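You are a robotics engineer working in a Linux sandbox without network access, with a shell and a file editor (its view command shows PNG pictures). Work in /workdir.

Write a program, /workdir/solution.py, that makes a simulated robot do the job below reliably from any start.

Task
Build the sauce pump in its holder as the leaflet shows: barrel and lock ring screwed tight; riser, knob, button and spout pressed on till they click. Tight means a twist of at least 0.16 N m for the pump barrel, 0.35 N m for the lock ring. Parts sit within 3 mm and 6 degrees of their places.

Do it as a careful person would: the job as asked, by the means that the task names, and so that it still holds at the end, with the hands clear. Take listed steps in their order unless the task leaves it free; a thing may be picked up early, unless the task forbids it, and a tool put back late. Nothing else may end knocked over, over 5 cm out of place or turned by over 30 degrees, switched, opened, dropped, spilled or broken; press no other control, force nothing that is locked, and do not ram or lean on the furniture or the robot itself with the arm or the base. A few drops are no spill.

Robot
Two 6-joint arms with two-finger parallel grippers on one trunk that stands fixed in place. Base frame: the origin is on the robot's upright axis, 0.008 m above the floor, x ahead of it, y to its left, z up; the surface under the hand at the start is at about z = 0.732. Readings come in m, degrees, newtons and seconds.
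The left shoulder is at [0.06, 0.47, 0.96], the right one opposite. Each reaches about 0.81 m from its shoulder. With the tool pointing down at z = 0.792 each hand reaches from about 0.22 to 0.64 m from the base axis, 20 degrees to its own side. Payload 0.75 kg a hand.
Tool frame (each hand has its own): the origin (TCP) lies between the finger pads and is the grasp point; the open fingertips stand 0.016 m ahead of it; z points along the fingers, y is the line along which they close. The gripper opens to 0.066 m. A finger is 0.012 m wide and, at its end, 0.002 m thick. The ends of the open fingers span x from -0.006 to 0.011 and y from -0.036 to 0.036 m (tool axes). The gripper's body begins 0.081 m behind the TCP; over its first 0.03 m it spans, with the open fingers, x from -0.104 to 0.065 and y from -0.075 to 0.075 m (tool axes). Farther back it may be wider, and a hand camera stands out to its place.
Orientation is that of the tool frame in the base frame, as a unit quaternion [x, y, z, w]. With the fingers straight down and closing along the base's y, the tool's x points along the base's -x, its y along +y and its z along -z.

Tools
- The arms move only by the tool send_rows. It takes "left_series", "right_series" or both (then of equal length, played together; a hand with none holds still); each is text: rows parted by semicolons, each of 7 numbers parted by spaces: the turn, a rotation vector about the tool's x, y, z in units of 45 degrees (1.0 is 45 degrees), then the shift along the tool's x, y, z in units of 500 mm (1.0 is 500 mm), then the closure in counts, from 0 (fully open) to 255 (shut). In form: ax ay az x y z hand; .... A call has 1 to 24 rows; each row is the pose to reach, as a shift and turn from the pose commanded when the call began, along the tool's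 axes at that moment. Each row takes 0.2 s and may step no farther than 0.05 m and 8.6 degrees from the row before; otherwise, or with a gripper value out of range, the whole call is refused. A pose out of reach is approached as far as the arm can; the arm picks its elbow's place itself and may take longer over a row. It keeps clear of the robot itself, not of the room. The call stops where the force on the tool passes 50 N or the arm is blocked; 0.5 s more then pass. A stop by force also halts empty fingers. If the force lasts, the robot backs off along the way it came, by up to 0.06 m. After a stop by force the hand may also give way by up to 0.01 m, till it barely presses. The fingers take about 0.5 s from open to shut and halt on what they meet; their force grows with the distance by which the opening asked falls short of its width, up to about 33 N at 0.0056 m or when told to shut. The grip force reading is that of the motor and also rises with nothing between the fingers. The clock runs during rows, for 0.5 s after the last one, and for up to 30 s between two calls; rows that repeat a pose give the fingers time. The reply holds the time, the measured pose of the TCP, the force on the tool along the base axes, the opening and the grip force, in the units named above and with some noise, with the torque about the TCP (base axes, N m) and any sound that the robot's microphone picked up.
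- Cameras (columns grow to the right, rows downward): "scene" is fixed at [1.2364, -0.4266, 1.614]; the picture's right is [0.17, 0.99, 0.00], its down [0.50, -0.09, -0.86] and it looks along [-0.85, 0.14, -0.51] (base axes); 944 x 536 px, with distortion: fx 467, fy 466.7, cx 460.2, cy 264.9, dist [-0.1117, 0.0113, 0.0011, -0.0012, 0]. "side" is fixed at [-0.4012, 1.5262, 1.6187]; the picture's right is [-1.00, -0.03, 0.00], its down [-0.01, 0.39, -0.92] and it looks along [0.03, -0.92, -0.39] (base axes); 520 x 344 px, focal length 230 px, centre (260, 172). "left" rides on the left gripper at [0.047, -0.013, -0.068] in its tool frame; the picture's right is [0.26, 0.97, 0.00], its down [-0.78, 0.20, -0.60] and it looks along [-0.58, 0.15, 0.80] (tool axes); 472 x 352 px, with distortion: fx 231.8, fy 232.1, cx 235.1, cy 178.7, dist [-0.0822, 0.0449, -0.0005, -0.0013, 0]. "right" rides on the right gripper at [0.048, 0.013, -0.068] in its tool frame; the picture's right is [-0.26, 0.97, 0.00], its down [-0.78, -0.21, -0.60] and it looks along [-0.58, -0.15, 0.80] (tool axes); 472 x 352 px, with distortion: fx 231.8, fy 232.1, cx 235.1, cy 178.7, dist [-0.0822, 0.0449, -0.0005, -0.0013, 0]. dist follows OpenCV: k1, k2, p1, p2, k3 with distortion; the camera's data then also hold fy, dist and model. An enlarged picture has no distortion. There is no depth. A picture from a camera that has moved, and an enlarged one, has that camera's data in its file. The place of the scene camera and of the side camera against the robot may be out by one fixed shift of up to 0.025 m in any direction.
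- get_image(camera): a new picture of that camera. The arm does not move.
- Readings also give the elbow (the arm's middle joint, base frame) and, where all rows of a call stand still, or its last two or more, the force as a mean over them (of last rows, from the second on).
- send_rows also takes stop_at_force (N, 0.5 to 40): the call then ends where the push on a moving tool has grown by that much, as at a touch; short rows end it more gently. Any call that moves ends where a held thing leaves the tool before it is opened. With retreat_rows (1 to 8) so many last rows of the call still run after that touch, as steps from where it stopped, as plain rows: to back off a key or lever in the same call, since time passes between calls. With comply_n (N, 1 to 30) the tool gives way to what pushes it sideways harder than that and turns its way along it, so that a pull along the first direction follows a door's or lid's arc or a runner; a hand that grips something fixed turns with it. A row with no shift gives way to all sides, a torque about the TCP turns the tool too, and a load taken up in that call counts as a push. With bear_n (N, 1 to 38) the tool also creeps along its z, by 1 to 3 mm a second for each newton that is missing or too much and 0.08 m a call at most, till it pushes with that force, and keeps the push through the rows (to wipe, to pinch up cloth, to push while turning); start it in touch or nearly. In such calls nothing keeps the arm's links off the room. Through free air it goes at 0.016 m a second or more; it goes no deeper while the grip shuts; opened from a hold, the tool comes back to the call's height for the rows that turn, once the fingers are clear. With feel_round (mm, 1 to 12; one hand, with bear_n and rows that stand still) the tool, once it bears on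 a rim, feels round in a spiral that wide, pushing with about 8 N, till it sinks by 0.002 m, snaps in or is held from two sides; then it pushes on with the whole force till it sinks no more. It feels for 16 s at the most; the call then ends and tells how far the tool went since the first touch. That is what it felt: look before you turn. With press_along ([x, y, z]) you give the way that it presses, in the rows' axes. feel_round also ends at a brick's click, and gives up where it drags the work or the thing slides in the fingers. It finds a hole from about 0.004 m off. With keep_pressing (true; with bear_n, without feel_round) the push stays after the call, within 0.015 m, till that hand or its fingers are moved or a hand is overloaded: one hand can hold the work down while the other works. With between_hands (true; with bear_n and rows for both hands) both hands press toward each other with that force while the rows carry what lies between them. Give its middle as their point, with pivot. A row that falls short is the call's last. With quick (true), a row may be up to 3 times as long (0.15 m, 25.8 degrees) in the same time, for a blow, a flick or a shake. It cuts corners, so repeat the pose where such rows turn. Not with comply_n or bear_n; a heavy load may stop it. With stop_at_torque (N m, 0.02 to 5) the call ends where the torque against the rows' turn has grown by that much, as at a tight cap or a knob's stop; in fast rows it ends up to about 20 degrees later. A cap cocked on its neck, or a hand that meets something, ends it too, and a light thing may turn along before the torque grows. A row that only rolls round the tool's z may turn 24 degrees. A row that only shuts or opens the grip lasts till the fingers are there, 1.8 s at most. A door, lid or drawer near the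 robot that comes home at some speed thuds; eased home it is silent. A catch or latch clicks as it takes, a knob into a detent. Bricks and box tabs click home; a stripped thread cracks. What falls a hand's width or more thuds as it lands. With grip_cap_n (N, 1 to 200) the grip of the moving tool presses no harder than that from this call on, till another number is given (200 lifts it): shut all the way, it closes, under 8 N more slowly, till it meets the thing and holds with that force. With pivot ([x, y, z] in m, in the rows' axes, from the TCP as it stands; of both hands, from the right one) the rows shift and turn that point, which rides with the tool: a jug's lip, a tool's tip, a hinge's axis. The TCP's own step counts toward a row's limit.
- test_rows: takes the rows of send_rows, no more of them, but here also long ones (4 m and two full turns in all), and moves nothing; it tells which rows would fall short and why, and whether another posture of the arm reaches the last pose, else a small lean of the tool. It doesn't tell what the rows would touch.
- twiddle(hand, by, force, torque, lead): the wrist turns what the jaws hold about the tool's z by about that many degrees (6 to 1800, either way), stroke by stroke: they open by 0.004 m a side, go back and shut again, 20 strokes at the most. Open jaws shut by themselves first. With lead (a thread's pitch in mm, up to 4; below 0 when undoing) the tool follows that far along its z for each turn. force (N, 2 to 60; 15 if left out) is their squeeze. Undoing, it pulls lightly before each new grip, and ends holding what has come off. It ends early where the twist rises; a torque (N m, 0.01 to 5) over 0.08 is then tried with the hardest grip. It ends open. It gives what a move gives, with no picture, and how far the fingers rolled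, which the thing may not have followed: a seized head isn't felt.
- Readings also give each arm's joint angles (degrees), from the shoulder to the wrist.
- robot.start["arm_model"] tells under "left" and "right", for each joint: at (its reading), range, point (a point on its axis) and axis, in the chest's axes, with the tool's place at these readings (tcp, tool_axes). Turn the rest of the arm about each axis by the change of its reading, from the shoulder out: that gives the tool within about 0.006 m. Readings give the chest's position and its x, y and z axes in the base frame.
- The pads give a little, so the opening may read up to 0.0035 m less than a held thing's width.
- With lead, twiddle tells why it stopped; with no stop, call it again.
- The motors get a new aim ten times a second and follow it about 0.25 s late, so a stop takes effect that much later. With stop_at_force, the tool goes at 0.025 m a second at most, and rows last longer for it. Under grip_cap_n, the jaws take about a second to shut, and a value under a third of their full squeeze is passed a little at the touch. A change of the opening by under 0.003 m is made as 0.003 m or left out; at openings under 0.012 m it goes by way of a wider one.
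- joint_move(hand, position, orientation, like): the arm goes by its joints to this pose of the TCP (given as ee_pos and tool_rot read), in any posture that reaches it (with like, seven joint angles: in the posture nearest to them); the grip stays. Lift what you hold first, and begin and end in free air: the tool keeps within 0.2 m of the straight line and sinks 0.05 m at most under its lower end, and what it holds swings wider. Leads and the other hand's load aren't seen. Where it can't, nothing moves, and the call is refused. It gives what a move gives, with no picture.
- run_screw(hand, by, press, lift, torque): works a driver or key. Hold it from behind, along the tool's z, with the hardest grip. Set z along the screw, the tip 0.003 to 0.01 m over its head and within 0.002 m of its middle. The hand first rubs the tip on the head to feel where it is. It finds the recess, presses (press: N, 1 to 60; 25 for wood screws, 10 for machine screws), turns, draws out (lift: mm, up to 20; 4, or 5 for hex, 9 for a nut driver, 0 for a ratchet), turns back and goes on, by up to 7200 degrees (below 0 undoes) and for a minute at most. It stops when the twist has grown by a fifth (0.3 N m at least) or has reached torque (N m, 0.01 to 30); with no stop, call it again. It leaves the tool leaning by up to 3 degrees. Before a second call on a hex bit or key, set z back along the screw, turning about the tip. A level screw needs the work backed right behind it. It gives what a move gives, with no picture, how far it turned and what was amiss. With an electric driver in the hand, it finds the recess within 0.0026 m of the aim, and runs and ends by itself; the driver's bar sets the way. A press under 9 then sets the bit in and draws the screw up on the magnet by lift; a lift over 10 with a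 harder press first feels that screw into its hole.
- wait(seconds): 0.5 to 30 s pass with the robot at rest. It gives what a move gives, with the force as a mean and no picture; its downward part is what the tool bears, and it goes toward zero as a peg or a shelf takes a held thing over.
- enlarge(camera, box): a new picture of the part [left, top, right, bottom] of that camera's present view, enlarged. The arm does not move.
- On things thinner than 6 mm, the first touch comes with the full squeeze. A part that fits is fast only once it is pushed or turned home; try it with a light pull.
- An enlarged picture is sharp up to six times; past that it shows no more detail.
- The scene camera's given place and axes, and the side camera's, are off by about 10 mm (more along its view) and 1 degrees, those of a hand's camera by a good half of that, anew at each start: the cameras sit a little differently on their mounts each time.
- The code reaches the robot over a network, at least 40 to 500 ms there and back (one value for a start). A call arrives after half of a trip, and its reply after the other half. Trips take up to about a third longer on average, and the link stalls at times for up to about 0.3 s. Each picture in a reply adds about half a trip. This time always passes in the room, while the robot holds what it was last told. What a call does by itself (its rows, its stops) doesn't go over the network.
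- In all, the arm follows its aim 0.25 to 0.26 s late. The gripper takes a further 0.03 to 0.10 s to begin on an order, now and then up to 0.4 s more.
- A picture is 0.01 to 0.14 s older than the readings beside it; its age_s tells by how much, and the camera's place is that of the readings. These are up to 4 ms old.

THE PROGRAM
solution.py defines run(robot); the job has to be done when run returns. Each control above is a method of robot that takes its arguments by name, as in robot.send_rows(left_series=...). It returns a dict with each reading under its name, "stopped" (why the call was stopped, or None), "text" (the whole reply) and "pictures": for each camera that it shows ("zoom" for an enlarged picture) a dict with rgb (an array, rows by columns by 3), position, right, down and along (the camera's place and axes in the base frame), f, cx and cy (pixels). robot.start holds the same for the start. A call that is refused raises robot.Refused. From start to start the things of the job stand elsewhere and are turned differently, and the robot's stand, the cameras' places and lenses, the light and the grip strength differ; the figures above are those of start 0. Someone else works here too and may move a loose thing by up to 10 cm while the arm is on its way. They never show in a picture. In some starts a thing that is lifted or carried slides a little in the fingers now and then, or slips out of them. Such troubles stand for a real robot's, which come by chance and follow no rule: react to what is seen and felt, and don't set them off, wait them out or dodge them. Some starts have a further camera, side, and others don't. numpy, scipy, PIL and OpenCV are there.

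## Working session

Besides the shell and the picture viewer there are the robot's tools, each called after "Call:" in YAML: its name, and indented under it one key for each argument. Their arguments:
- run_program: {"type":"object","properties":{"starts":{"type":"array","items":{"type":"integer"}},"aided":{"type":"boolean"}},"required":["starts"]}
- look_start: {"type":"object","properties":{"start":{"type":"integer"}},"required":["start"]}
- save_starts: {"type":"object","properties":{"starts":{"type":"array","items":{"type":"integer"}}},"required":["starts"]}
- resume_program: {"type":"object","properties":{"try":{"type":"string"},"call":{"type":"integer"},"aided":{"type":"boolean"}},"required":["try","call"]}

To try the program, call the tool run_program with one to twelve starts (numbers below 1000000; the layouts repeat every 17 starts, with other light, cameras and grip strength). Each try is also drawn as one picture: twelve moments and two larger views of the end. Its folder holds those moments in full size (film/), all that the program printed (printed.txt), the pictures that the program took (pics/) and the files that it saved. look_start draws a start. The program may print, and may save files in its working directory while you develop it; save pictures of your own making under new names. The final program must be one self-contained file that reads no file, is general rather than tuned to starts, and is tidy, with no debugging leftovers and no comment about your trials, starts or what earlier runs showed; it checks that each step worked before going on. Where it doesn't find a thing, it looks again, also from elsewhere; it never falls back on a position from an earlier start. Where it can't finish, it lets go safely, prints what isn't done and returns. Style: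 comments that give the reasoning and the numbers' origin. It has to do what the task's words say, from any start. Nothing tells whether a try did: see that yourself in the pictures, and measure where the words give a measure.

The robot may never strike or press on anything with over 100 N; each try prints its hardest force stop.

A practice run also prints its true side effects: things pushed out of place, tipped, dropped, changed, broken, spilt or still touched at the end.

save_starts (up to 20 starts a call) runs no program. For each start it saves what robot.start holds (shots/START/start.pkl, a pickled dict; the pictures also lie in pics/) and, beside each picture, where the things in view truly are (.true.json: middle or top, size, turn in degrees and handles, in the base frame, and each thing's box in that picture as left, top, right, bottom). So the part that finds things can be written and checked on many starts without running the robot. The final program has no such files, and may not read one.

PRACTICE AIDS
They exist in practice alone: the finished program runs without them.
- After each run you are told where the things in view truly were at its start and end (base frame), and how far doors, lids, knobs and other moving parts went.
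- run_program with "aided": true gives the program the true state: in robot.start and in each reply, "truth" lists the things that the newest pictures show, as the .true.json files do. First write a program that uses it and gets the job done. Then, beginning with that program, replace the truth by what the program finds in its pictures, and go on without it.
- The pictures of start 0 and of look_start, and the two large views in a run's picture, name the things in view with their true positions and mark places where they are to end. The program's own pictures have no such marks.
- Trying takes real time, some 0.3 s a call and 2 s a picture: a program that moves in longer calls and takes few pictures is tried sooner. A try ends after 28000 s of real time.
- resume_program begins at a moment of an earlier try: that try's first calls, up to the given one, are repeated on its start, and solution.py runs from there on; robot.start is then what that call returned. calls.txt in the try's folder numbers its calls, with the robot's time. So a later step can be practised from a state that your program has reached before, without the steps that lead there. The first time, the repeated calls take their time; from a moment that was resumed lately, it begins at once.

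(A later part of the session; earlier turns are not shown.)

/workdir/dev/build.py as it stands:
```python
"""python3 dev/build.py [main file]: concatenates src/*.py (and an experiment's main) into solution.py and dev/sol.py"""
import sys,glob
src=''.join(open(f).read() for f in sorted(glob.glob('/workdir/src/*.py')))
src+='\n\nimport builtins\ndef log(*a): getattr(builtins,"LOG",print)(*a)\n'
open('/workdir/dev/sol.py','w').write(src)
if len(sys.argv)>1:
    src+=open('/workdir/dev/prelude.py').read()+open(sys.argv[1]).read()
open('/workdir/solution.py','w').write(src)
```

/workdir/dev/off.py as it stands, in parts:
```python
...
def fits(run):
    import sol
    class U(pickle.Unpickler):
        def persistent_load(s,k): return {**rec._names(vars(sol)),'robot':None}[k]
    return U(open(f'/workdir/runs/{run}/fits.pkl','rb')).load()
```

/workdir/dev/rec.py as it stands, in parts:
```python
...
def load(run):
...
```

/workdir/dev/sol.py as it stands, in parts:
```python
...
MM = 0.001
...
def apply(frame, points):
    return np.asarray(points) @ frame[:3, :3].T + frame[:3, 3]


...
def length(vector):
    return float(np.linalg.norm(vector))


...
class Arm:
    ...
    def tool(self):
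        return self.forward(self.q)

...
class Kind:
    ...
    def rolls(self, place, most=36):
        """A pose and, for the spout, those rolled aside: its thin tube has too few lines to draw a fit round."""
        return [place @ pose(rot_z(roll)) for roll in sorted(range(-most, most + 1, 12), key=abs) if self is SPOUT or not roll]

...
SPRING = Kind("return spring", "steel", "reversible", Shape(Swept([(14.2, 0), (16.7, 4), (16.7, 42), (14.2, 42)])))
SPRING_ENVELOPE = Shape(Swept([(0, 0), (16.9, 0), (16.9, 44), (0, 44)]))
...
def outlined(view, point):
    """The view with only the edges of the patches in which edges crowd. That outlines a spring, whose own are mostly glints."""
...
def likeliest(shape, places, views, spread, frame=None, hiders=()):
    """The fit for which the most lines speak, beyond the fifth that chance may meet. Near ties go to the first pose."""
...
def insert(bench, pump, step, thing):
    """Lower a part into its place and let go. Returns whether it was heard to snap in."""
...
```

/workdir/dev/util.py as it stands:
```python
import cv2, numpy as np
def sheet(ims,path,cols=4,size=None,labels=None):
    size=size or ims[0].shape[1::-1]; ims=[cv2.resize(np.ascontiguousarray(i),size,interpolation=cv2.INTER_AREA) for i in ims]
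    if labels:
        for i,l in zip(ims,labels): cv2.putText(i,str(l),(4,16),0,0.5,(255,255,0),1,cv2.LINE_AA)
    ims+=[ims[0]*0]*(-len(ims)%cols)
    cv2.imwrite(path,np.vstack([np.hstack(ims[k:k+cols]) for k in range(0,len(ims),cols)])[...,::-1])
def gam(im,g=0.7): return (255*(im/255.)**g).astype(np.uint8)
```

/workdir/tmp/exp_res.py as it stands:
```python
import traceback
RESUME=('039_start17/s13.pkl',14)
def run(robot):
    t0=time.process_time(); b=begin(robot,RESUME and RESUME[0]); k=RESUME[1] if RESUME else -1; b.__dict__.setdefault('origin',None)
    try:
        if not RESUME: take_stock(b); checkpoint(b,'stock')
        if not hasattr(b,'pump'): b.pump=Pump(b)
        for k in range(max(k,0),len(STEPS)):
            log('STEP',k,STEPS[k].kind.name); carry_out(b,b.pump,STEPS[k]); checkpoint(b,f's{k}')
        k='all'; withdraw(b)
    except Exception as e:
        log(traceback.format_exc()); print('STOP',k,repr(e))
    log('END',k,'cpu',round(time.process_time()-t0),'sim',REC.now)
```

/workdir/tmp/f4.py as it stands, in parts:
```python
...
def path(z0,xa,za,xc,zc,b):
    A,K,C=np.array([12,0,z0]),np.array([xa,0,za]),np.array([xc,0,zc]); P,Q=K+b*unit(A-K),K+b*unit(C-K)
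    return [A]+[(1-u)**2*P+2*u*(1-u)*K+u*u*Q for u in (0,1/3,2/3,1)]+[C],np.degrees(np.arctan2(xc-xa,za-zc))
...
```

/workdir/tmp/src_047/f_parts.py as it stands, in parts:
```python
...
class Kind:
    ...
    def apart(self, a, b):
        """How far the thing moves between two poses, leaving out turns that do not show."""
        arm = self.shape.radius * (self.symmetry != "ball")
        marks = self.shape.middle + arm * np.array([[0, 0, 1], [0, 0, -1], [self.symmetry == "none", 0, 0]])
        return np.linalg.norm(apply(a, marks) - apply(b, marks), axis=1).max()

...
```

```bash
cd /workdir && export OMP_NUM_THREADS=1 && ls -la runs/*/fits.pkl && cat > tmp/g1.py <<'E'
import sys; sys.path.insert(0,'dev')
from off import *
for run in sys.argv[1:]:
    F=fits(run)
    for k,f in enumerate(F):
        if f['where']=='grip':
            v=f['views'][0]; kind=f['kind']
            tr=[t for t in f['truth'] if kind.name.split()[-1] in t['name']]
            P=v.tool@f['after']; mid=apply(P,kind.shape.middle)
            e=min([length(np.array(t['centre'])-mid) for t in tr],default=-1e-3)
            print(run,k,f['call'],kind.name,'clar',round(f['clarity'],2) if 'clarity' in f else None,'gap',f['gap'],round(f['width'],4),'moved',round(kind.apart(f['before'],f['after'])/MM,1),'err',round(e/MM,1))
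E
python3 tmp/g1.py 050_start79 050_start94 | head -100; cat src/f_parts.py | sed -n 1,154p
```

```text
-rw-r--r-- 1 agent agent 51262289 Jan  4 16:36 runs/045_start49/fits.pkl
-rw-r--r-- 1 agent agent 45780877 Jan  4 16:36 runs/045_start50/fits.pkl
-rw-r--r-- 1 agent agent 53682458 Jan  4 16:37 runs/045_start51/fits.pkl
-rw-r--r-- 1 agent agent 43281071 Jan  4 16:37 runs/045_start52/fits.pkl
-rw-r--r-- 1 agent agent 46281810 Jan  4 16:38 runs/045_start54/fits.pkl
-rw-r--r-- 1 agent agent 42256815 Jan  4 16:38 runs/045_start57/fits.pkl
-rw-r--r-- 1 agent agent 42274422 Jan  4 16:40 runs/045_start58/fits.pkl
-rw-r--r-- 1 agent agent 46286224 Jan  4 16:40 runs/045_start59/fits.pkl
-rw-r--r-- 1 agent agent 42263763 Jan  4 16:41 runs/045_start60/fits.pkl
-rw-r--r-- 1 agent agent 51298184 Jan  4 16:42 runs/045_start73/fits.pkl
-rw-r--r-- 1 agent agent 44275161 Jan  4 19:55 runs/050_start66/fits.pkl
-rw-r--r-- 1 agent agent 17714389 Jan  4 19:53 runs/050_start71/fits.pkl
-rw-r--r-- 1 agent agent 42273777 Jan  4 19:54 runs/050_start74/fits.pkl
-rw-r--r-- 1 agent agent 13698596 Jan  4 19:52 runs/050_start76/fits.pkl
-rw-r--r-- 1 agent agent 15699013 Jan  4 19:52 runs/050_start78/fits.pkl
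-rw-r--r-- 1 agent agent 69963932 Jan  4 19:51 runs/050_start79/fits.pkl
-rw-r--r-- 1 agent agent 48191561 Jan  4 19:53 runs/050_start90/fits.pkl
-rw-r--r-- 1 agent agent 56807079 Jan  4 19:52 runs/050_start94/fits.pkl
050_start79 1 113 valve block clar 0.63 gap 0.0551 0.0558 moved 0.6 err 1.5
050_start79 2 116 valve block clar 0.63 gap 0.0551 0.0558 moved 0.2 err 1.9
050_start79 5 144 valve ball clar 0.59 gap 0.0143 0.016 moved 0.7 err 3.2
050_start79 6 146 valve ball clar 0.59 gap 0.0143 0.016 moved 0.2 err 3.3
050_start79 9 166 valve ball clar 0.67 gap 0.0143 0.016 moved 0.6 err 3.1
050_start79 10 168 valve ball clar 0.67 gap 0.0143 0.016 moved 0.8 err 3.0
050_start79 13 184 pump barrel clar 0.48 gap 0.0421 0.043 moved 0.5 err 2.3
050_start79 14 187 pump barrel clar 0.48 gap 0.0421 0.043 moved 0.1 err 2.0
050_start79 17 268 riser pipe clar 0.45 gap 0.0227 0.0238 moved 0.7 err 3.0
050_start79 18 270 riser pipe clar 0.45 gap 0.0227 0.0238 moved 1.2 err 2.3
050_start79 21 302 return spring clar 0.55 gap 0.0324 0.034 moved 2.0 err 3.8
050_start79 22 304 return spring clar 0.55 gap 0.0324 0.034 moved 0.8 err 3.2
050_start79 24 324 return spring clar 0.51 gap 0.0324 0.034 moved 2.0 err 3.1
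050_start79 25 327 return spring clar 0.51 gap 0.0324 0.034 moved 0.6 err 2.2
050_start79 28 353 piston clar 0.6 gap 0.0081 0.009 moved 4.7 err 3.4
050_start79 29 357 piston clar 0.6 gap 0.0081 0.009 moved 2.3 err 3.5
050_start79 30 387 piston clar 0.6 gap 0.0081 0.009 moved 7.4 err 15.4
050_start79 31 389 piston clar 0.6 gap 0.0081 0.009 moved 8.1 err 19.3
050_start79 32 391 piston clar 0.6 gap 0.0081 0.009 moved 8.8 err 22.4
050_start79 33 393 piston clar 0.6 gap 0.0081 0.009 moved 4.3 err 22.8
050_start79 34 395 piston clar 0.6 gap 0.0081 0.009 moved 3.4 err 24.0
050_start79 35 397 piston clar 0.6 gap 0.0081 0.009 moved 3.8 err 25.2
050_start79 36 399 piston clar 0.6 gap 0.0081 0.009 moved 2.2 err 25.9
050_start79 37 440 piston clar 0.6 gap 0.0081 0.009 moved 1.6 err 26.1
050_start79 38 483 piston clar 0.6 gap 0.0081 0.009 moved 5.5 err 28.9
050_start79 39 485 piston clar 0.6 gap 0.0081 0.009 moved 3.9 err 30.5
050_start79 40 487 piston clar 0.6 gap 0.0081 0.009 moved 2.5 err 32.1
050_start79 43 533 rod guide clar 0.67 gap 0.0208 0.022 moved 0.9 err 4.1
050_start79 44 535 rod guide clar 0.67 gap 0.0208 0.022 moved 0.1 err 3.2
050_start79 46 555 rod guide clar 0.68 gap 0.0208 0.022 moved 0.6 err 3.1
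050_start79 47 558 rod guide clar 0.68 gap 0.0208 0.022 moved 0.2 err 1.1
050_start79 50 593 pump knob clar 0.64 gap 0.0408 0.042 moved 0.4 err 2.4
050_start79 51 595 pump knob clar 0.64 gap 0.0408 0.042 moved 0.1 err 2.1
050_start79 54 615 pump lid clar 0.5 gap 0.0016 0.0029 moved 8.8 err 1.6
050_start79 55 617 pump lid clar 0.5 gap 0.0016 0.0029 moved 1.5 err 1.4
050_start79 58 660 lock ring clar 0.52 gap 0.0548 0.0564 moved 0.8 err 4.7
050_start79 59 662 lock ring clar 0.52 gap 0.0548 0.0564 moved 0.1 err 2.7
050_start79 61 682 lock ring clar 0.57 gap 0.0551 0.0564 moved 0.6 err 3.5
050_start79 62 685 lock ring clar 0.57 gap 0.0551 0.0564 moved 0.4 err 1.2
050_start79 65 797 portion ring clar 0.77 gap 0.0227 0.024 moved 0.7 err 4.8
050_start79 66 800 portion ring clar 0.77 gap 0.0227 0.024 moved 0.1 err 1.7
050_start79 69 827 portion ring clar 0.8 gap 0.0224 0.024 moved 0.7 err 4.5
050_start79 70 829 portion ring clar 0.8 gap 0.0224 0.024 moved 0.5 err 1.8
050_start79 73 863 pump knob clar 0.62 gap 0.0405 0.042 moved 0.5 err 2.3
050_start79 74 866 pump knob clar 0.62 gap 0.0405 0.042 moved 0.1 err 1.5
050_start79 80 909 pump knob clar 0.59 gap 0.0408 0.042 moved 0.5 err 1.1
050_start79 81 911 pump knob clar 0.59 gap 0.0408 0.042 moved 0.2 err 1.8
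050_start79 87 947 pump knob clar 0.57 gap 0.0408 0.042 moved 0.5 err 1.4
050_start79 88 949 pump knob clar 0.57 gap 0.0408 0.042 moved 0.0 err 0.9
050_start79 94 985 pump knob clar 0.59 gap 0.0408 0.042 moved 0.5 err 1.7
050_start79 95 987 pump knob clar 0.59 gap 0.0408 0.042 moved 0.1 err 1.8
050_start79 101 1026 pump knob clar 0.57 gap 0.0408 0.042 moved 0.7 err 1.1
050_start79 102 1028 pump knob clar 0.57 gap 0.0408 0.042 moved 0.1 err 1.1
050_start79 108 1065 pump knob clar 0.58 gap 0.0405 0.042 moved 0.3 err 0.4
050_start79 109 1068 pump knob clar 0.58 gap 0.0405 0.042 moved 0.2 err 0.6
050_start79 115 1106 pump knob clar 0.57 gap 0.0408 0.042 moved 0.8 err 1.7
050_start79 116 1108 pump knob clar 0.57 gap 0.0408 0.042 moved 0.2 err 1.2
050_start94 1 129 riser pipe clar 0.55 gap 0.0231 0.0238 moved 2.9 err 2.0
050_start94 2 132 riser pipe clar 0.55 gap 0.0231 0.0238 moved 0.5 err 0.8
050_start94 4 153 valve block clar 0.64 gap 0.0553 0.0558 moved 1.4 err 3.1
050_start94 5 156 valve block clar 0.64 gap 0.0553 0.0558 moved 4.8 err 2.5
050_start94 6 158 valve block clar 0.64 gap 0.0553 0.0558 moved 0.4 err 3.1
050_start94 7 189 valve block clar 0.64 gap 0.0553 0.0558 moved 8.6 err 2.7
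050_start94 8 191 valve block clar 0.64 gap 0.0553 0.0558 moved 0.2 err 3.5
050_start94 10 209 valve block clar 0.64 gap 0.0553 0.0558 moved 1.2 err 3.0
050_start94 11 211 valve block clar 0.64 gap 0.0553 0.0558 moved 4.0 err 3.0
050_start94 12 213 valve block clar 0.64 gap 0.0553 0.0558 moved 0.1 err 3.1
050_start94 15 236 valve ball clar 0.68 gap 0.0143 0.016 moved 1.1 err 4.0
050_start94 16 239 valve ball clar 0.68 gap 0.0143 0.016 moved 0.4 err 4.1
050_start94 19 257 valve ball clar 0.72 gap 0.0143 0.016 moved 1.1 err 4.0
050_start94 20 259 valve ball clar 0.72 gap 0.0143 0.016 moved 0.7 err 4.1
050_start94 23 278 pump barrel clar 0.34 gap 0.042 0.043 moved 1.1 err 4.4
050_start94 24 281 pump barrel clar 0.34 gap 0.042 0.043 moved 1.1 err 2.1
050_start94 27 391 riser pipe clar 0.47 gap 0.0171 0.0178 moved 1.3 err 2.0
050_start94 28 393 riser pipe clar 0.47 gap 0.0171 0.0178 moved 0.3 err 1.0
050_start94 31 426 return spring clar 0.5 gap 0.0318 0.034 moved 1.3 err 3.0
050_start94 32 428 return spring clar 0.5 gap 0.0318 0.034 moved 2.9 err 3.3
050_start94 35 452 piston clar 0.53 gap 0.0049 0.009 moved 2.9 err 25.7
050_start94 36 455 piston clar 0.53 gap 0.0049 0.009 moved 5.8 err 25.5
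050_start94 37 457 piston clar 0.53 gap 0.0049 0.009 moved 5.2 err 26.8
050_start94 38 459 piston clar 0.53 gap 0.0049 0.009 moved 5.3 err 25.6
050_start94 39 461 piston clar 0.53 gap 0.0049 0.009 moved 17.8 err 13.3
050_start94 40 464 piston clar 0.53 gap 0.0049 0.009 moved 6.3 err 12.7
050_start94 41 466 piston clar 0.53 gap 0.0049 0.009 moved 3.1 err 10.1
050_start94 42 468 piston clar 0.53 gap 0.0049 0.009 moved 11.6 err 2.6
050_start94 43 470 piston clar 0.53 gap 0.0049 0.009 moved 3.6 err 2.3
050_start94 44 472 piston clar 0.53 gap 0.0049 0.009 moved 0.3 err 2.8
050_start94 46 496 piston clar 0.56 gap 0.008 0.009 moved 2.7 err 15.3
050_start94 47 499 piston clar 0.56 gap 0.008 0.009 moved 3.1 err 14.4
050_start94 48 501 piston clar 0.56 gap 0.008 0.009 moved 2.5 err 12.8
050_start94 49 537 piston clar 0.56 gap 0.008 0.009 moved 4.2 err 12.2
050_start94 50 539 piston clar 0.56 gap 0.008 0.009 moved 11.2 err 2.9
050_start94 51 541 piston clar 0.56 gap 0.008 0.009 moved 1.4 err 2.8
050_start94 54 573 rod guide clar 0.64 gap 0.0206 0.022 moved 1.0 err 2.6
050_start94 55 576 rod guide clar 0.64 gap 0.0203 0.022 moved 1.9 err 2.6
050_start94 60 640 pump lid clar 0.55 gap 0.0021 0.0029 moved 5.5 err 2.4
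050_start94 61 642 pump lid clar 0.55 gap 0.0021 0.0029 moved 0.8 err 3.1
050_start94 66 700 pump lid clar 0.46 gap 0.0024 0.0029 moved 3.1 err 2.2
050_start94 67 702 pump lid clar 0.46 gap 0.0024 0.0029 moved 0.4 err 2.4
050_start94 70 750 lock ring clar 0.54 gap 0.0556 0.0564 moved 1.0 err 3.1


# ---------------------------------------------------------------- the parts
# Measured in close-ups. Each part's frame is at its foot, z up as it sits in the pump. The pump's own frame is the
# holder's: on the table under the barrel, x toward the riser.

SPAN = 66  # from the barrel's axis to the riser's
EGG = ((0, 0, 10), (SPAN, 0, 0))


def bore(radius, top, *floors, x=0):
    """A round cavity, open above; floors are (radius, height) from the deepest up."""
    steps = [corner for (r, z), (_, above) in zip(floors, floors[1:]) for corner in ((r, z), (r, above))]
    return Swept([(0, floors[0][1]), *steps, floors[-1], (radius, top), (radius, top + 2), (0, top + 2)], at=(x, 0, 0))


Bulk = namedtuple("Bulk", "centre mass")


class Kind:
    """A kind of thing. symmetry is "none", "round", "reversible" (round, with like ends) or "ball"."""

    def __init__(self, name, colour, symmetry, shape, usual=(0,), count=1):
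        self.name, self.colour, self.symmetry, self.shape = name, colour, symmetry, shape
        self.usual, self.count = usual, count

    def apart(self, a, b):
        """How far the thing moves between two poses, leaving out turns that do not show."""
        arm = self.shape.radius * (self.symmetry != "ball")
        marks = self.shape.middle + arm * np.array([[0, 0, 1], [0, 0, -1], [self.symmetry == "none", 0, 0]])
        return np.linalg.norm(apply(a, marks) - apply(b, marks), axis=1).max()

    def like(self, place, other=None):
        """The same pose, turned as near to another as its symmetry allows; by default so that its y lies level."""
        if self.symmetry == "none":
            return place
        axis = place[:3, 2]
        if other is None:
            axis = UP if self.symmetry == "ball" else -axis if self.symmetry == "reversible" and axis[2] < 0 else axis
            rotation = rot_z(bearing(axis)) @ rot_y(angle_between(axis, UP))
        elif self.symmetry == "ball":
            rotation = other[:3, :3]
        else:
            rotation = Rotation.align_vectors(axis, other[:3, 2])[0].as_matrix() @ other[:3, :3]
        return pose(rotation, apply(place, self.shape.middle) - rotation @ self.shape.middle)

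    def headings(self, rest, step):
        """Turns about the upright, so many degrees apart, that make a difference to it in this rest."""
        return np.arange(0, 360, step if self.symmetry == "none" or abs(rest[2, 2]) < 0.99 else 360)

    def rolls(self, place, most=36):
        """A pose and, for the spout, those rolled aside: its thin tube has too few lines to draw a fit round."""
        return [place @ pose(rot_z(roll)) for roll in sorted(range(-most, most + 1, 12), key=abs) if self is SPOUT or not roll]

    def lookalikes(self, place):
        """A pose and those that are easily taken for it: rolled, or end for end."""
        flipped = place @ turned(np.eye(4), rot([np.pi, 0, 0]), self.shape.middle)
        return self.rolls(place, 180) + [flipped] * (self in PARTS and self.symmetry in ("none", "round"))

    def usual_rests(self):
        return [rest for rest in self.rests if any(abs(angle_between(rest[:3, 2], UP) - tilt) < 6 for tilt in self.usual)]

    @cached_property
    def bulk(self):
        """Its centre of mass and its mass in kg, if it is of steel or of plastic."""
        low, high = self.shape.points.min(0), self.shape.points.max(0)
        cloud = np.random.default_rng(0).uniform(low, high, (20000, 3))
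        inside = self.shape.depth(cloud) < 0
        return Bulk(cloud[inside].mean(0), inside.mean() * np.prod(high - low) * (7900 if self.colour == "steel" else 1300))

    def leanings(self, rest):
        """Poses on the edge of its foot from which it safely falls back into this rest."""
        def tipped(heading, tilt):
            place = turned(rest, rot_z(heading) @ rot_y(tilt) @ rot_z(-heading), apply(rest, self.bulk.centre))
            return shifted(place, -apply(place, self.shape.points)[:, 2].min() * UP)

        found = []
        for heading in bearing(rest[:3, 0] if abs(rest[2, 0]) < 0.7 else rest[:3, 2]) + np.arange(0, 360, 90):
            rises = np.diff([apply(tipped(heading, tilt), self.bulk.centre)[2] for tilt in range(3, 49, 3)]) > 0.02 * MM
            tilt = 0.55 * (3 + 3 * np.argmin([*rises, False]))
            found += [tipped(heading, tilt)] if tilt > 12 else []
        return found

    @cached_property
    def rests(self):
        """Its poses on a level top, middle over the origin: upright, and where else its centre of mass lies low."""
        chance, points = np.random.default_rng(0), self.shape.points
        if self.symmetry == "none":
            ups = unit(np.vstack([np.unique(-ConvexHull(points).equations[:, :3].round(2), axis=0),
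                                  chance.normal(size=(1500, 3))]))
        else:
            last = {"round": 180, "reversible": 90, "ball": 0}[self.symmetry]
            ups = np.array([[np.sin(a), 0, np.cos(a)] for a in np.radians(range(last + 1))])
        heights = ups @ self.bulk.centre - (ups @ points.T).min(1)
        steady = np.where(ups @ ups.T > np.cos(np.radians(14)), heights, 1).argmin(1) == np.arange(len(ups))
        rests = []
        for up in [UP, *ups[steady & (heights < 2.5 * heights.min() + 6 * MM * (self.symmetry != "none")) & (ups[:, 2] < 0.95)]]:
            rotation = Rotation.align_vectors(UP, up)[0].as_matrix()
            rests.append(pose(rotation, -np.r_[(rotation @ self.shape.middle)[:2], (points @ up).min()]))
        return rests


HOLDER = Kind("holder", "black", "none", Shape(
    Swept([(0, 0), (0.01, 0), (0.01, 5), (0, 5)], rectangle(177, 118.5), at=(27.7, 0, 0)),
    Swept([(18.8, 5), (29.3, 5), (29.3, 18), (18.8, 18)], EGG),
    *[Swept([(0, 5), (4, 5), (4, 7.5), (0, 7.5)], at=(x, y, 0)) for x in (-53.5, 109) for y in (-51, 51)]))
BOARD = Kind("drying board", "blue", "none", Shape(
    Swept([(0, 0), (0.01, 0), (0.01, 8), (0, 8)], rectangle(208, 88)),
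    *[Swept([(0, 8), (7.7, 8), (7.7, 22), (0, 22)], at=(x, 0, 0)) for x in (-75, -15)],
    *[Swept([(5.2, 8), (8.6, 8), (8.6, 13), (5.2, 13)], at=(75, y, 0)) for y in (-22, 22)]))
LEAFLET = Kind("leaflet", "white", "none", Shape(
    Swept([(0, -4), (0.01, -4), (0.01, 0), (0, 0)], rectangle(297, 420), at=(69, 0, 134), rotation=rot_y(-62))))
DISH = Kind("dish", "white", "none", Shape(
    Swept([(0, 0), (4, 0), (8, 14), (5, 14), (2, 3), (0, 3)], rectangle(214, 84))), count=2)
# A recipe card stands behind the dishes, where the cameras get no full view. Its corner of the table is kept clear.
RECIPE_CORNER = Kind("recipe card", None, "none", Shape(Hull(list(itertools.product((190, 450), (-450, -130), (0, 280))))))
BLOCK = Kind("valve block", "white", "none", Shape(
    Swept([(0, 0), (17.9, 0), (17.9, 34), (0, 34)], EGG),
    cavities=[bore(22.8, 34, (8.7, 12), (22.8, 18.3)), bore(12.8, 34, (8.7, 12), (12.8, 18.3), x=SPAN)]))
BALL = Kind("valve ball", "steel", "ball", Shape(Wire([(0, 0, 8)], 8)), count=2)
BARREL = Kind("pump barrel", "steel", "round", Shape(Swept(
    [(18, 0), (21.5, 0), (21.5, 9.1), (21.5, 76), (26.6, 76), (26.6, 84.7), (21.1, 84.7), (21.1, 101), (19.2, 101),
     (18, 100)])), usual=(90,))
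RISER = Kind("riser pipe", "steel", "round", Shape(Swept(
    [(8.7, 0), (11.9, 0), (11.9, 79.2), (15.8, 79.2), (15.8, 85), (11.9, 85), (11.9, 92), (8.9, 92), (8.9, 108),
     (7.7, 109), (5.9, 109), (5.9, 82), (8.7, 82)])), usual=(90,))
SPRING = Kind("return spring", "steel", "reversible", Shape(Swept([(14.2, 0), (16.7, 4), (16.7, 42), (14.2, 42)])))
SPRING_ENVELOPE = Shape(Swept([(0, 0), (16.9, 0), (16.9, 44), (0, 44)]))
SPRING_COILS = Shape(Wire([rot_z(angle) @ [15.2, 0, np.interp(angle, (0, 270, 2070, 2340), (1.6, 4.2, 40.8, 43.4))]
                           for angle in range(0, 2341, 15)], 1.6))
PISTON = Kind("piston", "white", "round", Shape(Swept(
    [(0, 0), (13, 0), (13, 2.5), (17.4, 2.5), (17.4, 7.5), (17.4, 10.4), (17.4, 16), (4.5, 16), (4.5, 95), (3.2, 95),
     (3.2, 105), (2.2, 106), (0, 106)])))
GUIDE = Kind("rod guide", "yellow", "round", Shape(Swept(
    [(5.1, 0), (17, 0), (17, 10.3), (20.9, 10.3), (20.9, 13.8), (11, 13.8), (11, 23.6), (10.6, 24), (5.9, 24),
     (5.1, 23.2)])))
LID = Kind("pump lid", "steel", "none", Shape(
    Swept([(0, 0), (74.8, 0), (74.8, 14), (71.9, 14), (71.9, 2), (0, 2)], at=(22, 0, 0)),
    cavities=[bore(22.8, 2, (22.8, -2)), bore(13, 2, (13, -2), x=SPAN)]))
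LOCK_RING = Kind("lock ring", "black", "round", Shape(Swept(
    [(22, 0), (28.2, 0), (28.2, 18.8), (27.2, 19), (27.2, 22), (13, 22), (12.2, 21.2), (12.2, 18), (22, 18)])))
RING = Kind("portion ring", "green", "reversible", Shape(Swept(
    [(5, 0.8), (5.9, 0), (12, 0.3), (12, 8.7), (5.9, 9), (5, 8.2)])), count=2)
KNOB = Kind("pump knob", "black", "round", Shape(Swept(
    [(0, 10), (3.5, 10), (3.5, 0), (10.8, 0), (10.8, 11.2), (21, 15), (21, 17.7), (21, 22.6), (20.5, 23), (14.2, 23),
     (13.4, 22.2), (13.4, 18), (0, 18)])))
BUTTON = Kind("colour button", "red", "round", Shape(Swept(
    [(0, 0), (11.9, 0), (12.9, 1), (12.9, 12.4), (10.4, 15), (0, 15)])))
SPOUT = Kind("spout", "steel", "none", Shape(
    Swept([(0, 18), (9.3, 18), (9.3, 1.7), (10.8, 0), (13.4, 0), (13.4, 18), (13.4, 28.1), (9.4, 32.1), (0, 32.1)]),
    Wire([(12, 0, 25.3), (39.7, 0, 27.9), (43.4, 0, 27.6), (46.4, 0, 25.9), (48.6, 0, 22.8), (52, 0, 15.4)], 4.4),
    cavities=[Swept([(0, -6), (7.4, -6), (4.5, 0), (0, 0)], at=(52, 0, 15.4), rotation=rot_y(-25))]), usual=(90, 180))
PARTS = (BLOCK, BALL, BARREL, RISER, SPRING, PISTON, GUIDE, LID, LOCK_RING, RING, KNOB, BUTTON, SPOUT)
CARRIERS = (HOLDER, BOARD, LID, RING)  # other things may lie on theseException ignored on flushing sys.stdout:
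BrokenPipeError: [Errno 32] Broken pipe
```

```bash
cd /workdir && cat src/b_arm.py | sed -n 95,286p; cat src/c_view.py
```

```text
        """The robot keeps the hands this far from the platform that it stands on, and from the shoulder's post."""
        x, y, z = np.moveaxis(tools[..., :3, :3] @ HAND_CORNERS.T + tools[..., :3, 3:], -2, 0)
        return (((x > 0.21) | (z > 0.845)) & (np.hypot(x - self.shoulder[0], y - self.shoulder[1]) > 0.1)).all(-1)

    def overshoot(self, q):
        """How far a posture lies beyond the joints' ranges."""
        return np.maximum(self.actual(LOWEST) - q, q - self.actual(HIGHEST)).max(-1)

    def reaches(self, tools):
        return bool(np.all(self.solve(tools)[1]))

    def postures(self, tools):
        """Joints for poses that were planned to be in range, and may since have shifted a little."""
        q = self.solve(tools)[0]
        if np.any(self.overshoot(q) > np.radians(5)):
            raise Trouble("the arm does not reach there")
        return q

    def inward(self, point):
        return unit((self.shoulder - point) * [1, 1, 0])

    def actual(self, motors):
        return motors * self.gain + self.offset

    def as_read(self, q):
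        return (np.asarray(q) - self.offset) / self.gain

    @property
    def q(self):
        return self.actual(self.motors)

    @property
    def tool(self):
        return self.forward(self.q)

    def read(self, reply):
        """Take in a reply. The joints read to 0.1 degrees only, so the TCP's place (0.1 mm) sharpens them."""
        self.reply = reply
        coarse = np.radians(np.array(reply[self.name + "_joint angles"])[JOINTS])
        tool, points, axes = self.chain(coarse)
        lever = np.cross(axes, tool[:3, 3] - points).T
        miss = np.array(reply[self.name + "_ee_pos"]) - tool[:3, 3]
        self.motors = coarse + lever.T @ np.linalg.solve(lever @ lever.T + 0.02 * np.eye(3), miss)
        self.gap = reply[self.name + "_finger_gap"]
        self.force = np.array(reply[self.name + "_ft_force"])
        self.moment = np.array(reply[self.name + "_moment"])
        self.snaps += any(sound in str(reply.get("heard")) for sound in ("snap", "click"))

    def friction(self, q):
        """How far each joint sags beyond its aim, and how far friction makes it drag behind.

        Measured on both arms. The shoulder's figures grow with the wrist's distance and with the load.
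        """
        reach = levers(q) @ [0, 1, 1.05 * self.load]
        return (np.radians([0, 2.4 * reach + 0.13, 0.4 + 0.55 * self.load, 0, 0, 0]),
                np.radians([0.16, 1.2 * reach + 0.52, 0.35, 0.17, 0.2, 0.2]) * self.stickiness)

    def steps(self, start, end):
        """Aims from start to end, halved until each is within what a row may step."""
        shift, turn = distance(self.forward(start), self.forward(end))
        if shift < 0.048 and turn < 8.3:
            return [end]
        return self.steps(start, (start + end) / 2) + self.steps((start + end) / 2, end)

    def send(self, aims):
        """Play aims as rows."""
        rows = [row for start, end in zip([self.aim, *aims], aims) for row in self.steps(start, end)]
        for first in range(0, len(rows), 24):
            origin, text = inverse(self.forward(self.aim)), []
            for aim in rows[first:first + 24]:
                step = origin @ self.forward(aim)
                numbers = np.r_[np.degrees(rotvec(step[:3, :3])) / 45, step[:3, 3] / 0.5]
                text.append(" ".join(f"{n:.5f}" for n in numbers) + f" {self.closure}")
            self.aim = aim
            self.read(self.robot.send_rows(**{self.name + "_series": ";".join(text)}))
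            if self.reply["stopped"]:
                self.aim, self.doubt = self.motors.copy(), np.full(6, 8.0)
                if "left the tool" in self.reply["stopped"]:
                    raise Lost("it slipped out of the fingers")
                raise Trouble("the arm met something")
            if "out of reach" in self.reply["text"]:
                self.aim, self.doubt = self.motors - self.friction(self.motors)[0], np.full(6, 8.0)
                raise Trouble("the arm does not reach there")

    def lead(self, path):
        """Aims that take the joints through postures against their friction, and how far each last turns one way."""
        aims, last, run = [], self.motors, np.zeros(6)
        for q in self.as_read(path):
            sag, drag = self.friction(q)
            step = np.where(np.abs(q - last) > np.radians(0.03), q - last, 0)
            last, run = last + step, np.where(step * run < 0, 0, run) + step
            aims.append(q - sag + drag * dragged(run))
        return aims, run

    def paced(self, path):
        """The path in steps that the shoulder keeps up with; if it falls far behind, the robot stops as if blocked."""
        result = [self.q]
        for q in path:
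            pace = np.radians(max(18 * (HEAVY - burden(q, self.load)), 0.35))
            result.extend(np.linspace(result[-1], q, int(max(result[-1][1] - q[1], 0) / pace) + 2)[1:])
        return result[1:]

    def follow(self, path, ease=False):
        """Go through postures in free air."""
        path = self.paced(path)
        aims, run = self.lead(path)
        step = path[-1] - (path[-2] if len(path) > 1 else self.q)
        # Ending in tiny steps halves the scatter. After a fast end the wrist needs a little longer to arrive.
        tail = EASE if ease else [0] * int(min(1 + np.degrees(np.abs(step).max()) / 2, 3))
        self.send(aims[:-1] + [aims[-1] - share * step for share in tail])
        self.learn(dragged(run), np.abs(np.degrees(run)) > ([0.6, 0.04, 0.04, 0.6, 0.6, 0.6] if ease else 0.6))

    def bear(self, tools, force, point=(0, 0, 0)):
        """Go through poses in touch with the work, pushing a point of the tool down.

        Each joint is wound up by its own share of the load. Aiming lower instead would also push the work sideways.
        """
        path = self.postures(tools)
        aims = self.lead(path)[0]
        for aim, q in zip(aims, path):
            tool, joints, axes = self.chain(q)
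            torques = -force * np.cross(axes, apply(tool, point) - joints)[:, 2]
            if force:
                sag, drag = self.friction(q)
                aim[1] = self.as_read(q)[1] - sag[1] + drag[1]
            aim += torques / STIFFNESS
        self.send(aims)

    def learn(self, ways, moved):
        """Correct the aim and the friction: a joint that was just moved one way trails by exactly its drag."""
        sag, drag = self.friction(self.motors)
        lead = self.motors - sag - self.aim
        miss = np.where(moved, lead + ways * drag, lead - np.clip(lead, -drag, drag))
        gain = self.doubt / (self.doubt + 1)
        self.aim = self.aim + gain * miss
        self.stickiness = np.clip(self.stickiness * (1 - 0.15 * (1 - gain) * moved * ways * miss / drag), 0.5, 1.6)
        self.doubt = np.where(moved, self.doubt * (1 - gain) + 0.25, self.doubt)

    def line(self, start, goal, step=0.03):
        shift, turn = distance(start, goal)
        count = int(max(shift / step, turn / 7)) + 1
        return self.postures([between(start, goal, (k + 1) / count) for k in range(count)])

    def arc(self, start, goal, step=0.04):
        """Postures from start to goal with all joints turning evenly, which never leaves their ranges."""
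        coarse = [self.forward(start + (goal - start) * k / 8) for k in range(9)]
        shift, turn = np.max([distance(a, b) for a, b in zip(coarse, coarse[1:])], axis=0) * 8
        count = int(max(shift / step, turn / 7.5)) + 1
        return np.array([start + (goal - start) * (k + 1) / count for k in range(count)])

    def move(self, goal, step=0.03):
        self.follow(self.line(self.tool, goal, step))

    def settle(self, goal, way, tolerance, point=(0, 0, 0), tries=5):
        """Come to a pose along a way, and come again while a point of the tool misses by more than tolerance.

        Each move lands about a millimetre off by chance, and a small correction would not overcome the friction.
        """
        path = self.line(self.tool, goal, 5 * MM)
        for _ in range(tries):
            self.follow(path, True)
            miss = apply(self.tool, point) - apply(goal, point)
            log("  settle", miss / MM)
            if length(miss - 0.5 * (miss @ way) * way) < tolerance:
                return
            if length(miss) > 8 * MM and self.force[2] > 12:
                break
            path, tolerance = self.solve([shifted(goal, -back * MM * way) for back in (12, 12, 7, 3, 0)])[0], 1.15 * tolerance
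        if length(miss) > 8 * MM:
            raise Trouble("the hand does not get there")

    def want_gap(self, gap):
        self.closure = int(round(255 * (1 - np.clip(gap / FULL_GAP, 0, 1))))

    def set_gap(self, gap):
        self.want_gap(gap)
        self.send([self.aim])

    def picture(self):
        return View(self.robot.get_image(camera=self.name)["pictures"][self.name], self)

    def close_up(self, points, margin=1.15):
        """An enlarged picture that just holds these points, or a plain one if they are spread widely."""
        plain = View(self.lens, self, self.motors)
        pixels, size = plain.project(points), np.array(plain.rgb.shape[1::-1])
        low, high = np.clip(pixels.min(0), 0, size), np.clip(pixels.max(0), 0, size)
        half = size / 2 * max(margin * np.max((high - low) / size), 1 / 6)
        if half[0] > 0.42 * size[0]:
            return self.picture()
        middle = np.clip((low + high) / 2, half, size - half)
        box = [int(round(n)) for n in np.r_[middle - half, middle + half]]
        return View(self.robot.enlarge(camera=self.name, box=box)["pictures"]["zoom"], self)


# ---------------------------------------------------------------- pictures

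def given_place(picture):
    """The camera's pose as the robot reckons it (x right, y down, z along)."""
    u, _, v = np.linalg.svd(np.column_stack([picture["right"], picture["down"], picture["along"]]))
    return pose(u @ v, picture["position"])


class View:
    """A picture of a hand camera, with its true place."""

    def __init__(self, picture, arm, motors=None):
        self.arm, self.gap, self.rgb = arm, arm.gap, picture["rgb"]
        self.focal = np.array([picture["f"], picture.get("fy", picture["f"])])
        self.centre = np.array([picture["cx"], picture["cy"]])
        self.dist = np.array(picture.get("dist", np.zeros(5)), float)
        self.motors = arm.solve(given_place(picture) @ inverse(arm.given_mount))[0] if motors is None else motors
        self.locate()

    def locate(self):
        self.tool = self.arm.forward(self.arm.actual(self.motors))
        self.place = self.tool @ self.arm.mount
        self.eye = self.place[:3, 3]
        self.hiders = fingers_at(self.tool, self.gap)

    def clear(self):
        """A mask of the pixels that are well clear of the hand's own fingers."""
        height, width = self.rgb.shape[:2]
        pixels = np.stack(np.meshgrid(np.arange(2, width, 4), np.arange(2, height, 4)), -1)
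        points = self.eye + 0.2 * unit(self.rays(pixels)) @ self.place[:3, :3].T
        hidden = np.any([shape.hides(apply(inverse(place), points), apply(inverse(place), self.eye))
                         for shape, place in self.hiders], axis=0)
        mask = cv2.erode((~hidden).reshape(pixels.shape[:2]).astype(np.uint8), np.ones((5, 5)))
        return cv2.resize(mask, (width, height), interpolation=cv2.INTER_NEAREST)

    @cached_property
    def edges(self):
        return edge_field(self.rgb)

    def project(self, points):
        """Pixels of points; those behind the camera or far off its axis come out beyond the picture."""
        local = (points - self.eye) @ self.place[:3, :3]
        depth = np.maximum(local[..., 2], 1e-3)
        x, y = local[..., 0] / depth, local[..., 1] / depth
        if self.dist.any():
            k1, k2, p1, p2, k3 = self.dist
            r2 = np.minimum(x * x + y * y, 2.2)
            scale = 1 + r2 * (k1 + r2 * (k2 + r2 * k3))
            x, y = (x * scale + 2 * p1 * x * y + p2 * (r2 + 2 * x * x),
                    y * scale + 2 * p2 * x * y + p1 * (r2 + 2 * y * y))
        return np.stack([x, y], -1) * self.focal + self.centre

    def rays(self, pixels):
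        """Directions in the camera's own axes."""
        matrix = np.array([[self.focal[0], 0, self.centre[0]], [0, self.focal[1], self.centre[1]], [0, 0, 1]])
        flat = cv2.undistortPointsIter(np.asarray(pixels, float).reshape(-1, 1, 2), matrix, self.dist,
                                       None, None, (cv2.TERM_CRITERIA_COUNT, 12, 0)).reshape(-1, 2)
        return np.c_[flat, np.ones(len(flat))]

    def contains(self, pixels, margin=2):
        size = np.array(self.rgb.shape[1::-1])
        return np.all((pixels >= margin) & (pixels <= size - 1 - margin), axis=-1)
```

```bash
cd /workdir && cat dev/go.sh dev/faults.py dev/exp_all.py; cat tmp/faults.txt
```

```text
#!/bin/bash
# dev/go.sh            -> full run;  dev/go.sh 040_start17 s3 -> resume after checkpoint s3 (prints the call number)
cd /workdir; rm -rf tmp/fault_taken; mkdir tmp/fault_taken; echo faults: $(cat tmp/faults.txt | tr '\n' '|')
if [ -z "$1" ]; then python3 dev/build.py dev/exp_all.py; exit; fi
n=$([ "$2" = stock ] && echo 0 || echo $(( ${2#s} + 1 )))
sed "s|^RESUME=None|RESUME=('$1/$2.pkl',$n)|" dev/exp_all.py > tmp/exp_res.py; python3 dev/build.py tmp/exp_res.py
grep "checkpoint $2$" runs/$1/log.txt
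# development only: deliberate mishaps, to practise the recovery. Each run takes the next line of tmp/faults.txt.
import os
def arm_faults():
    global hover,stir,locate_mouth,next_hold
    lines=open('/workdir/tmp/faults.txt').read().split('\n'); F=[]
    for n,line in enumerate(lines):
        try: os.mkdir(f'/workdir/tmp/fault_taken/{n}')
        except OSError: continue
        F=line.split(); break
    log('FAULTS',F); h0,s0,m0=hover,stir,locate_mouth; rng=np.random.default_rng(n)
    def hover(b,place,height):
        name=[f for f in F if globals().get(f) is b.held.kind]
        if name:
            F.remove(name[0]); real=REC._r; a=b.working
            class Once:
                def send_rows(s,**kw):
                    REC._r=real; (key,text),=kw.items(); rows=text.split(';'); rows=rows[:max(int(len(rows)*rng.uniform(.3,.95)),2)]
                    c=int(255*(1-min((a.gap+.014)/.066,1))); rows[-2:]=[r.rsplit(' ',1)[0]+f' {c}' for r in rows[-2:]]
                    r=dict(real.send_rows(**{key:';'.join(rows)})); r['stopped']='(staged) the held thing left the tool'; return r
            REC._r=Once()
        return h0(b,place,height)
    n0=next_hold
    def next_hold(b,thing,goal,aside):
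        name=[f for f in F if f.startswith('move') and globals().get(f[4:]) is thing.kind]
        if name and not b.held and abs(thing.place[2,2])>.98:
            F.remove(name[0]); tree=cKDTree(b.obstacles(thing)[:,:2]); ds=[rot_z(h)@[.075,0,0] for h in range(0,360,20)]
            ds=[d for d in ds if .27<(thing.middle+d)[0]<.55]
            thing.place=shifted(thing.place,max(ds,key=lambda d:tree.query((thing.middle+d)[:2])[0])); log('STAGED move',thing.middle)
        return n0(b,thing,goal,aside)
    def stir(b,place):
        if 'nostir' in F: F.remove('nostir')
        else: s0(b,place)
    def locate_mouth(b,pump,step):
        c=m0(b,pump,step); y=[f for f in F if f.startswith('yaw')]
        if y and step.kind is LID: F.remove(y[0]); c=turned(c,rot_z(float(y[0][3:])),pump.place[:3,3])
        return c
exec(open('/workdir/dev/faults.py').read(),globals())
import traceback
RESUME=None
def run(robot):
    t0=time.process_time(); b=begin(robot,RESUME and RESUME[0]); k=RESUME[1] if RESUME else -1; b.__dict__.setdefault('origin',None)
    arm_faults()
    try:
        if not RESUME: take_stock(b); checkpoint(b,'stock')
        if not hasattr(b,'pump'): b.pump=Pump(b)
        for k in range(max(k,0),len(STEPS)):
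            log('STEP',k,STEPS[k].kind.name); carry_out(b,b.pump,STEPS[k]); checkpoint(b,f's{k}')
        k='all'; withdraw(b)
    except Exception as e:
        log(traceback.format_exc()); print('STOP',k,repr(e))
        try: withdraw(b)
        except Exception as e: log(traceback.format_exc())
    log('END',k,'cpu',round(time.process_time()-t0),'sim',REC.now)
moveBARREL
moveRISER
movePISTON
moveRISER moveSPRING
moveBARREL moveLID
```

```bash
cd /workdir && : > tmp/faults.txt && export OMP_NUM_THREADS=1 && cat > tmp/g2.py <<'E'
import sys; sys.path.insert(0,'dev')
from off import *
import collections
out=[]
for run in sys.argv[2:]:
    F=fits(run); clar=0; first=None
    for k,f in enumerate(F):
        if f['where']=='take': clar=f['share']; first=None
        if f['where']=='grip':
            v=f['views'][0]; kind=f['kind']; shape=kind.shape
            tr=[t for t in f['truth'] if kind.name.split()[-1] in t['name']]
            if kind is SPRING: shape,v=SPRING_ENVELOPE,outlined(v,apply(v.tool@f['before'],shape.middle))
            r=[]
            for sp in ((1.2,.8,1.2,1.5,2.5,1.5),(4,.8,4,2,9,2)):
                P,s=likeliest(shape,kind.rolls(v.tool@f['before']),[v],sp,v.tool,f['hiders'])
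                mid=apply(P,kind.shape.middle)
                e=min([length(np.array(t['centre'])-mid) for t in tr],default=-1e-3); r+=[s,e/MM]
            out.append((run,k,kind.name,clar,*r))
pickle.dump(out,open(sys.argv[1],'wb'))
E
(python3 tmp/g2.py tmp/g2a.pkl 045_start49 045_start50 045_start51 045_start52 045_start54 045_start57 045_start58 045_start59 045_start60 &
python3 tmp/g2.py tmp/g2b.pkl 045_start73 050_start66 050_start71 050_start74 050_start76 050_start78 050_start79 050_start90 050_start94; wait)
python3 - <<'E'
import pickle,numpy as np
R=pickle.load(open('/workdir/tmp/g2a.pkl','rb'))+pickle.load(open('/workdir/tmp/g2b.pkl','rb'))
for n in sorted({r[2] for r in R}):
    rr=[(max(r[4],r[6]-.03)/r[3], r[5] if r[4]>r[6]-.03 else r[7], max(r[4],r[6]-.03)) for r in R if r[2]==n]
    lim=15 if n=='spout' else 6.5
    good=[a for a,e,s in rr if e<lim]; bad=[(round(a,2),round(e)) for a,e,s in rr if e>=lim]
    print(n,len(good),np.percentile(good,[0,5,25,50,75,100]).round(2),'BAD',sorted(bad)[::-1][:14])
E
```

```text
colour button 23 [0.85 0.89 0.93 0.95 0.97 1.12] BAD [(1.05, 7), (0.98, 8), (0.96, 8), (0.93, 7)]
lock ring 27 [0.85 0.91 0.95 0.97 1.   1.11] BAD [(1.15, 7), (0.99, 9), (0.93, 10)]
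piston 25 [0.68 0.69 0.92 0.98 1.03 1.1 ] BAD [(0.98, 7), (0.94, 7), (0.91, 7), (0.87, 7), (0.85, 26), (0.85, 8), (0.83, 8), (0.81, 31), (0.76, 29), (0.73, 24), (0.7, 10), (0.69, 13), (0.68, 25), (0.68, 23)]
portion ring 50 [0.82 0.89 0.92 0.95 0.99 1.12] BAD [(0.97, 7), (0.97, 7), (0.93, 7), (0.92, 7), (0.91, 8), (0.85, 7)]
pump barrel 31 [0.76 0.81 0.91 0.98 1.06 1.22] BAD [(1.1, 9), (0.95, 7), (0.9, 7), (0.85, 7)]
pump knob 41 [0.84 0.86 0.92 0.96 0.98 1.02] BAD [(1.08, 7), (0.96, 8), (0.93, 8)]
pump lid 27 [0.78 0.81 0.88 0.98 1.06 1.3 ] BAD [(1.0, 7), (0.88, 9)]
return spring 23 [0.58 0.64 0.8  0.85 1.02 1.31] BAD [(1.14, 7), (0.96, 11), (0.95, 7), (0.74, 7), (0.72, 7), (0.63, 8)]
riser pipe 44 [0.84 0.87 0.93 0.99 1.04 1.14] BAD [(0.82, 7), (0.76, 7), (0.73, 8)]
rod guide 25 [0.87 0.88 0.91 0.95 0.97 1.05] BAD [(1.0, 7), (0.93, 8), (0.91, 10), (0.9, 8)]
spout 71 [0.83 0.87 0.97 1.03 1.15 1.62] BAD []
valve ball 69 [0.88 0.94 1.   1.07 1.14 1.41] BAD [(np.float64(1.53), 7), (np.float64(1.36), 8), (np.float64(1.1), 7), (np.float64(1.04), 7), (np.float64(1.03), 8), (np.float64(1.03), 7), (np.float64(1.02), 7), (np.float64(1.0), 7)]
valve block 44 [0.85 0.86 0.9  0.93 0.96 1.02] BAD [(0.98, 7), (0.95, 7), (0.94, 9), (0.94, 7), (0.92, 7), (0.91, 9), (0.91, 7), (0.91, 7)]
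```

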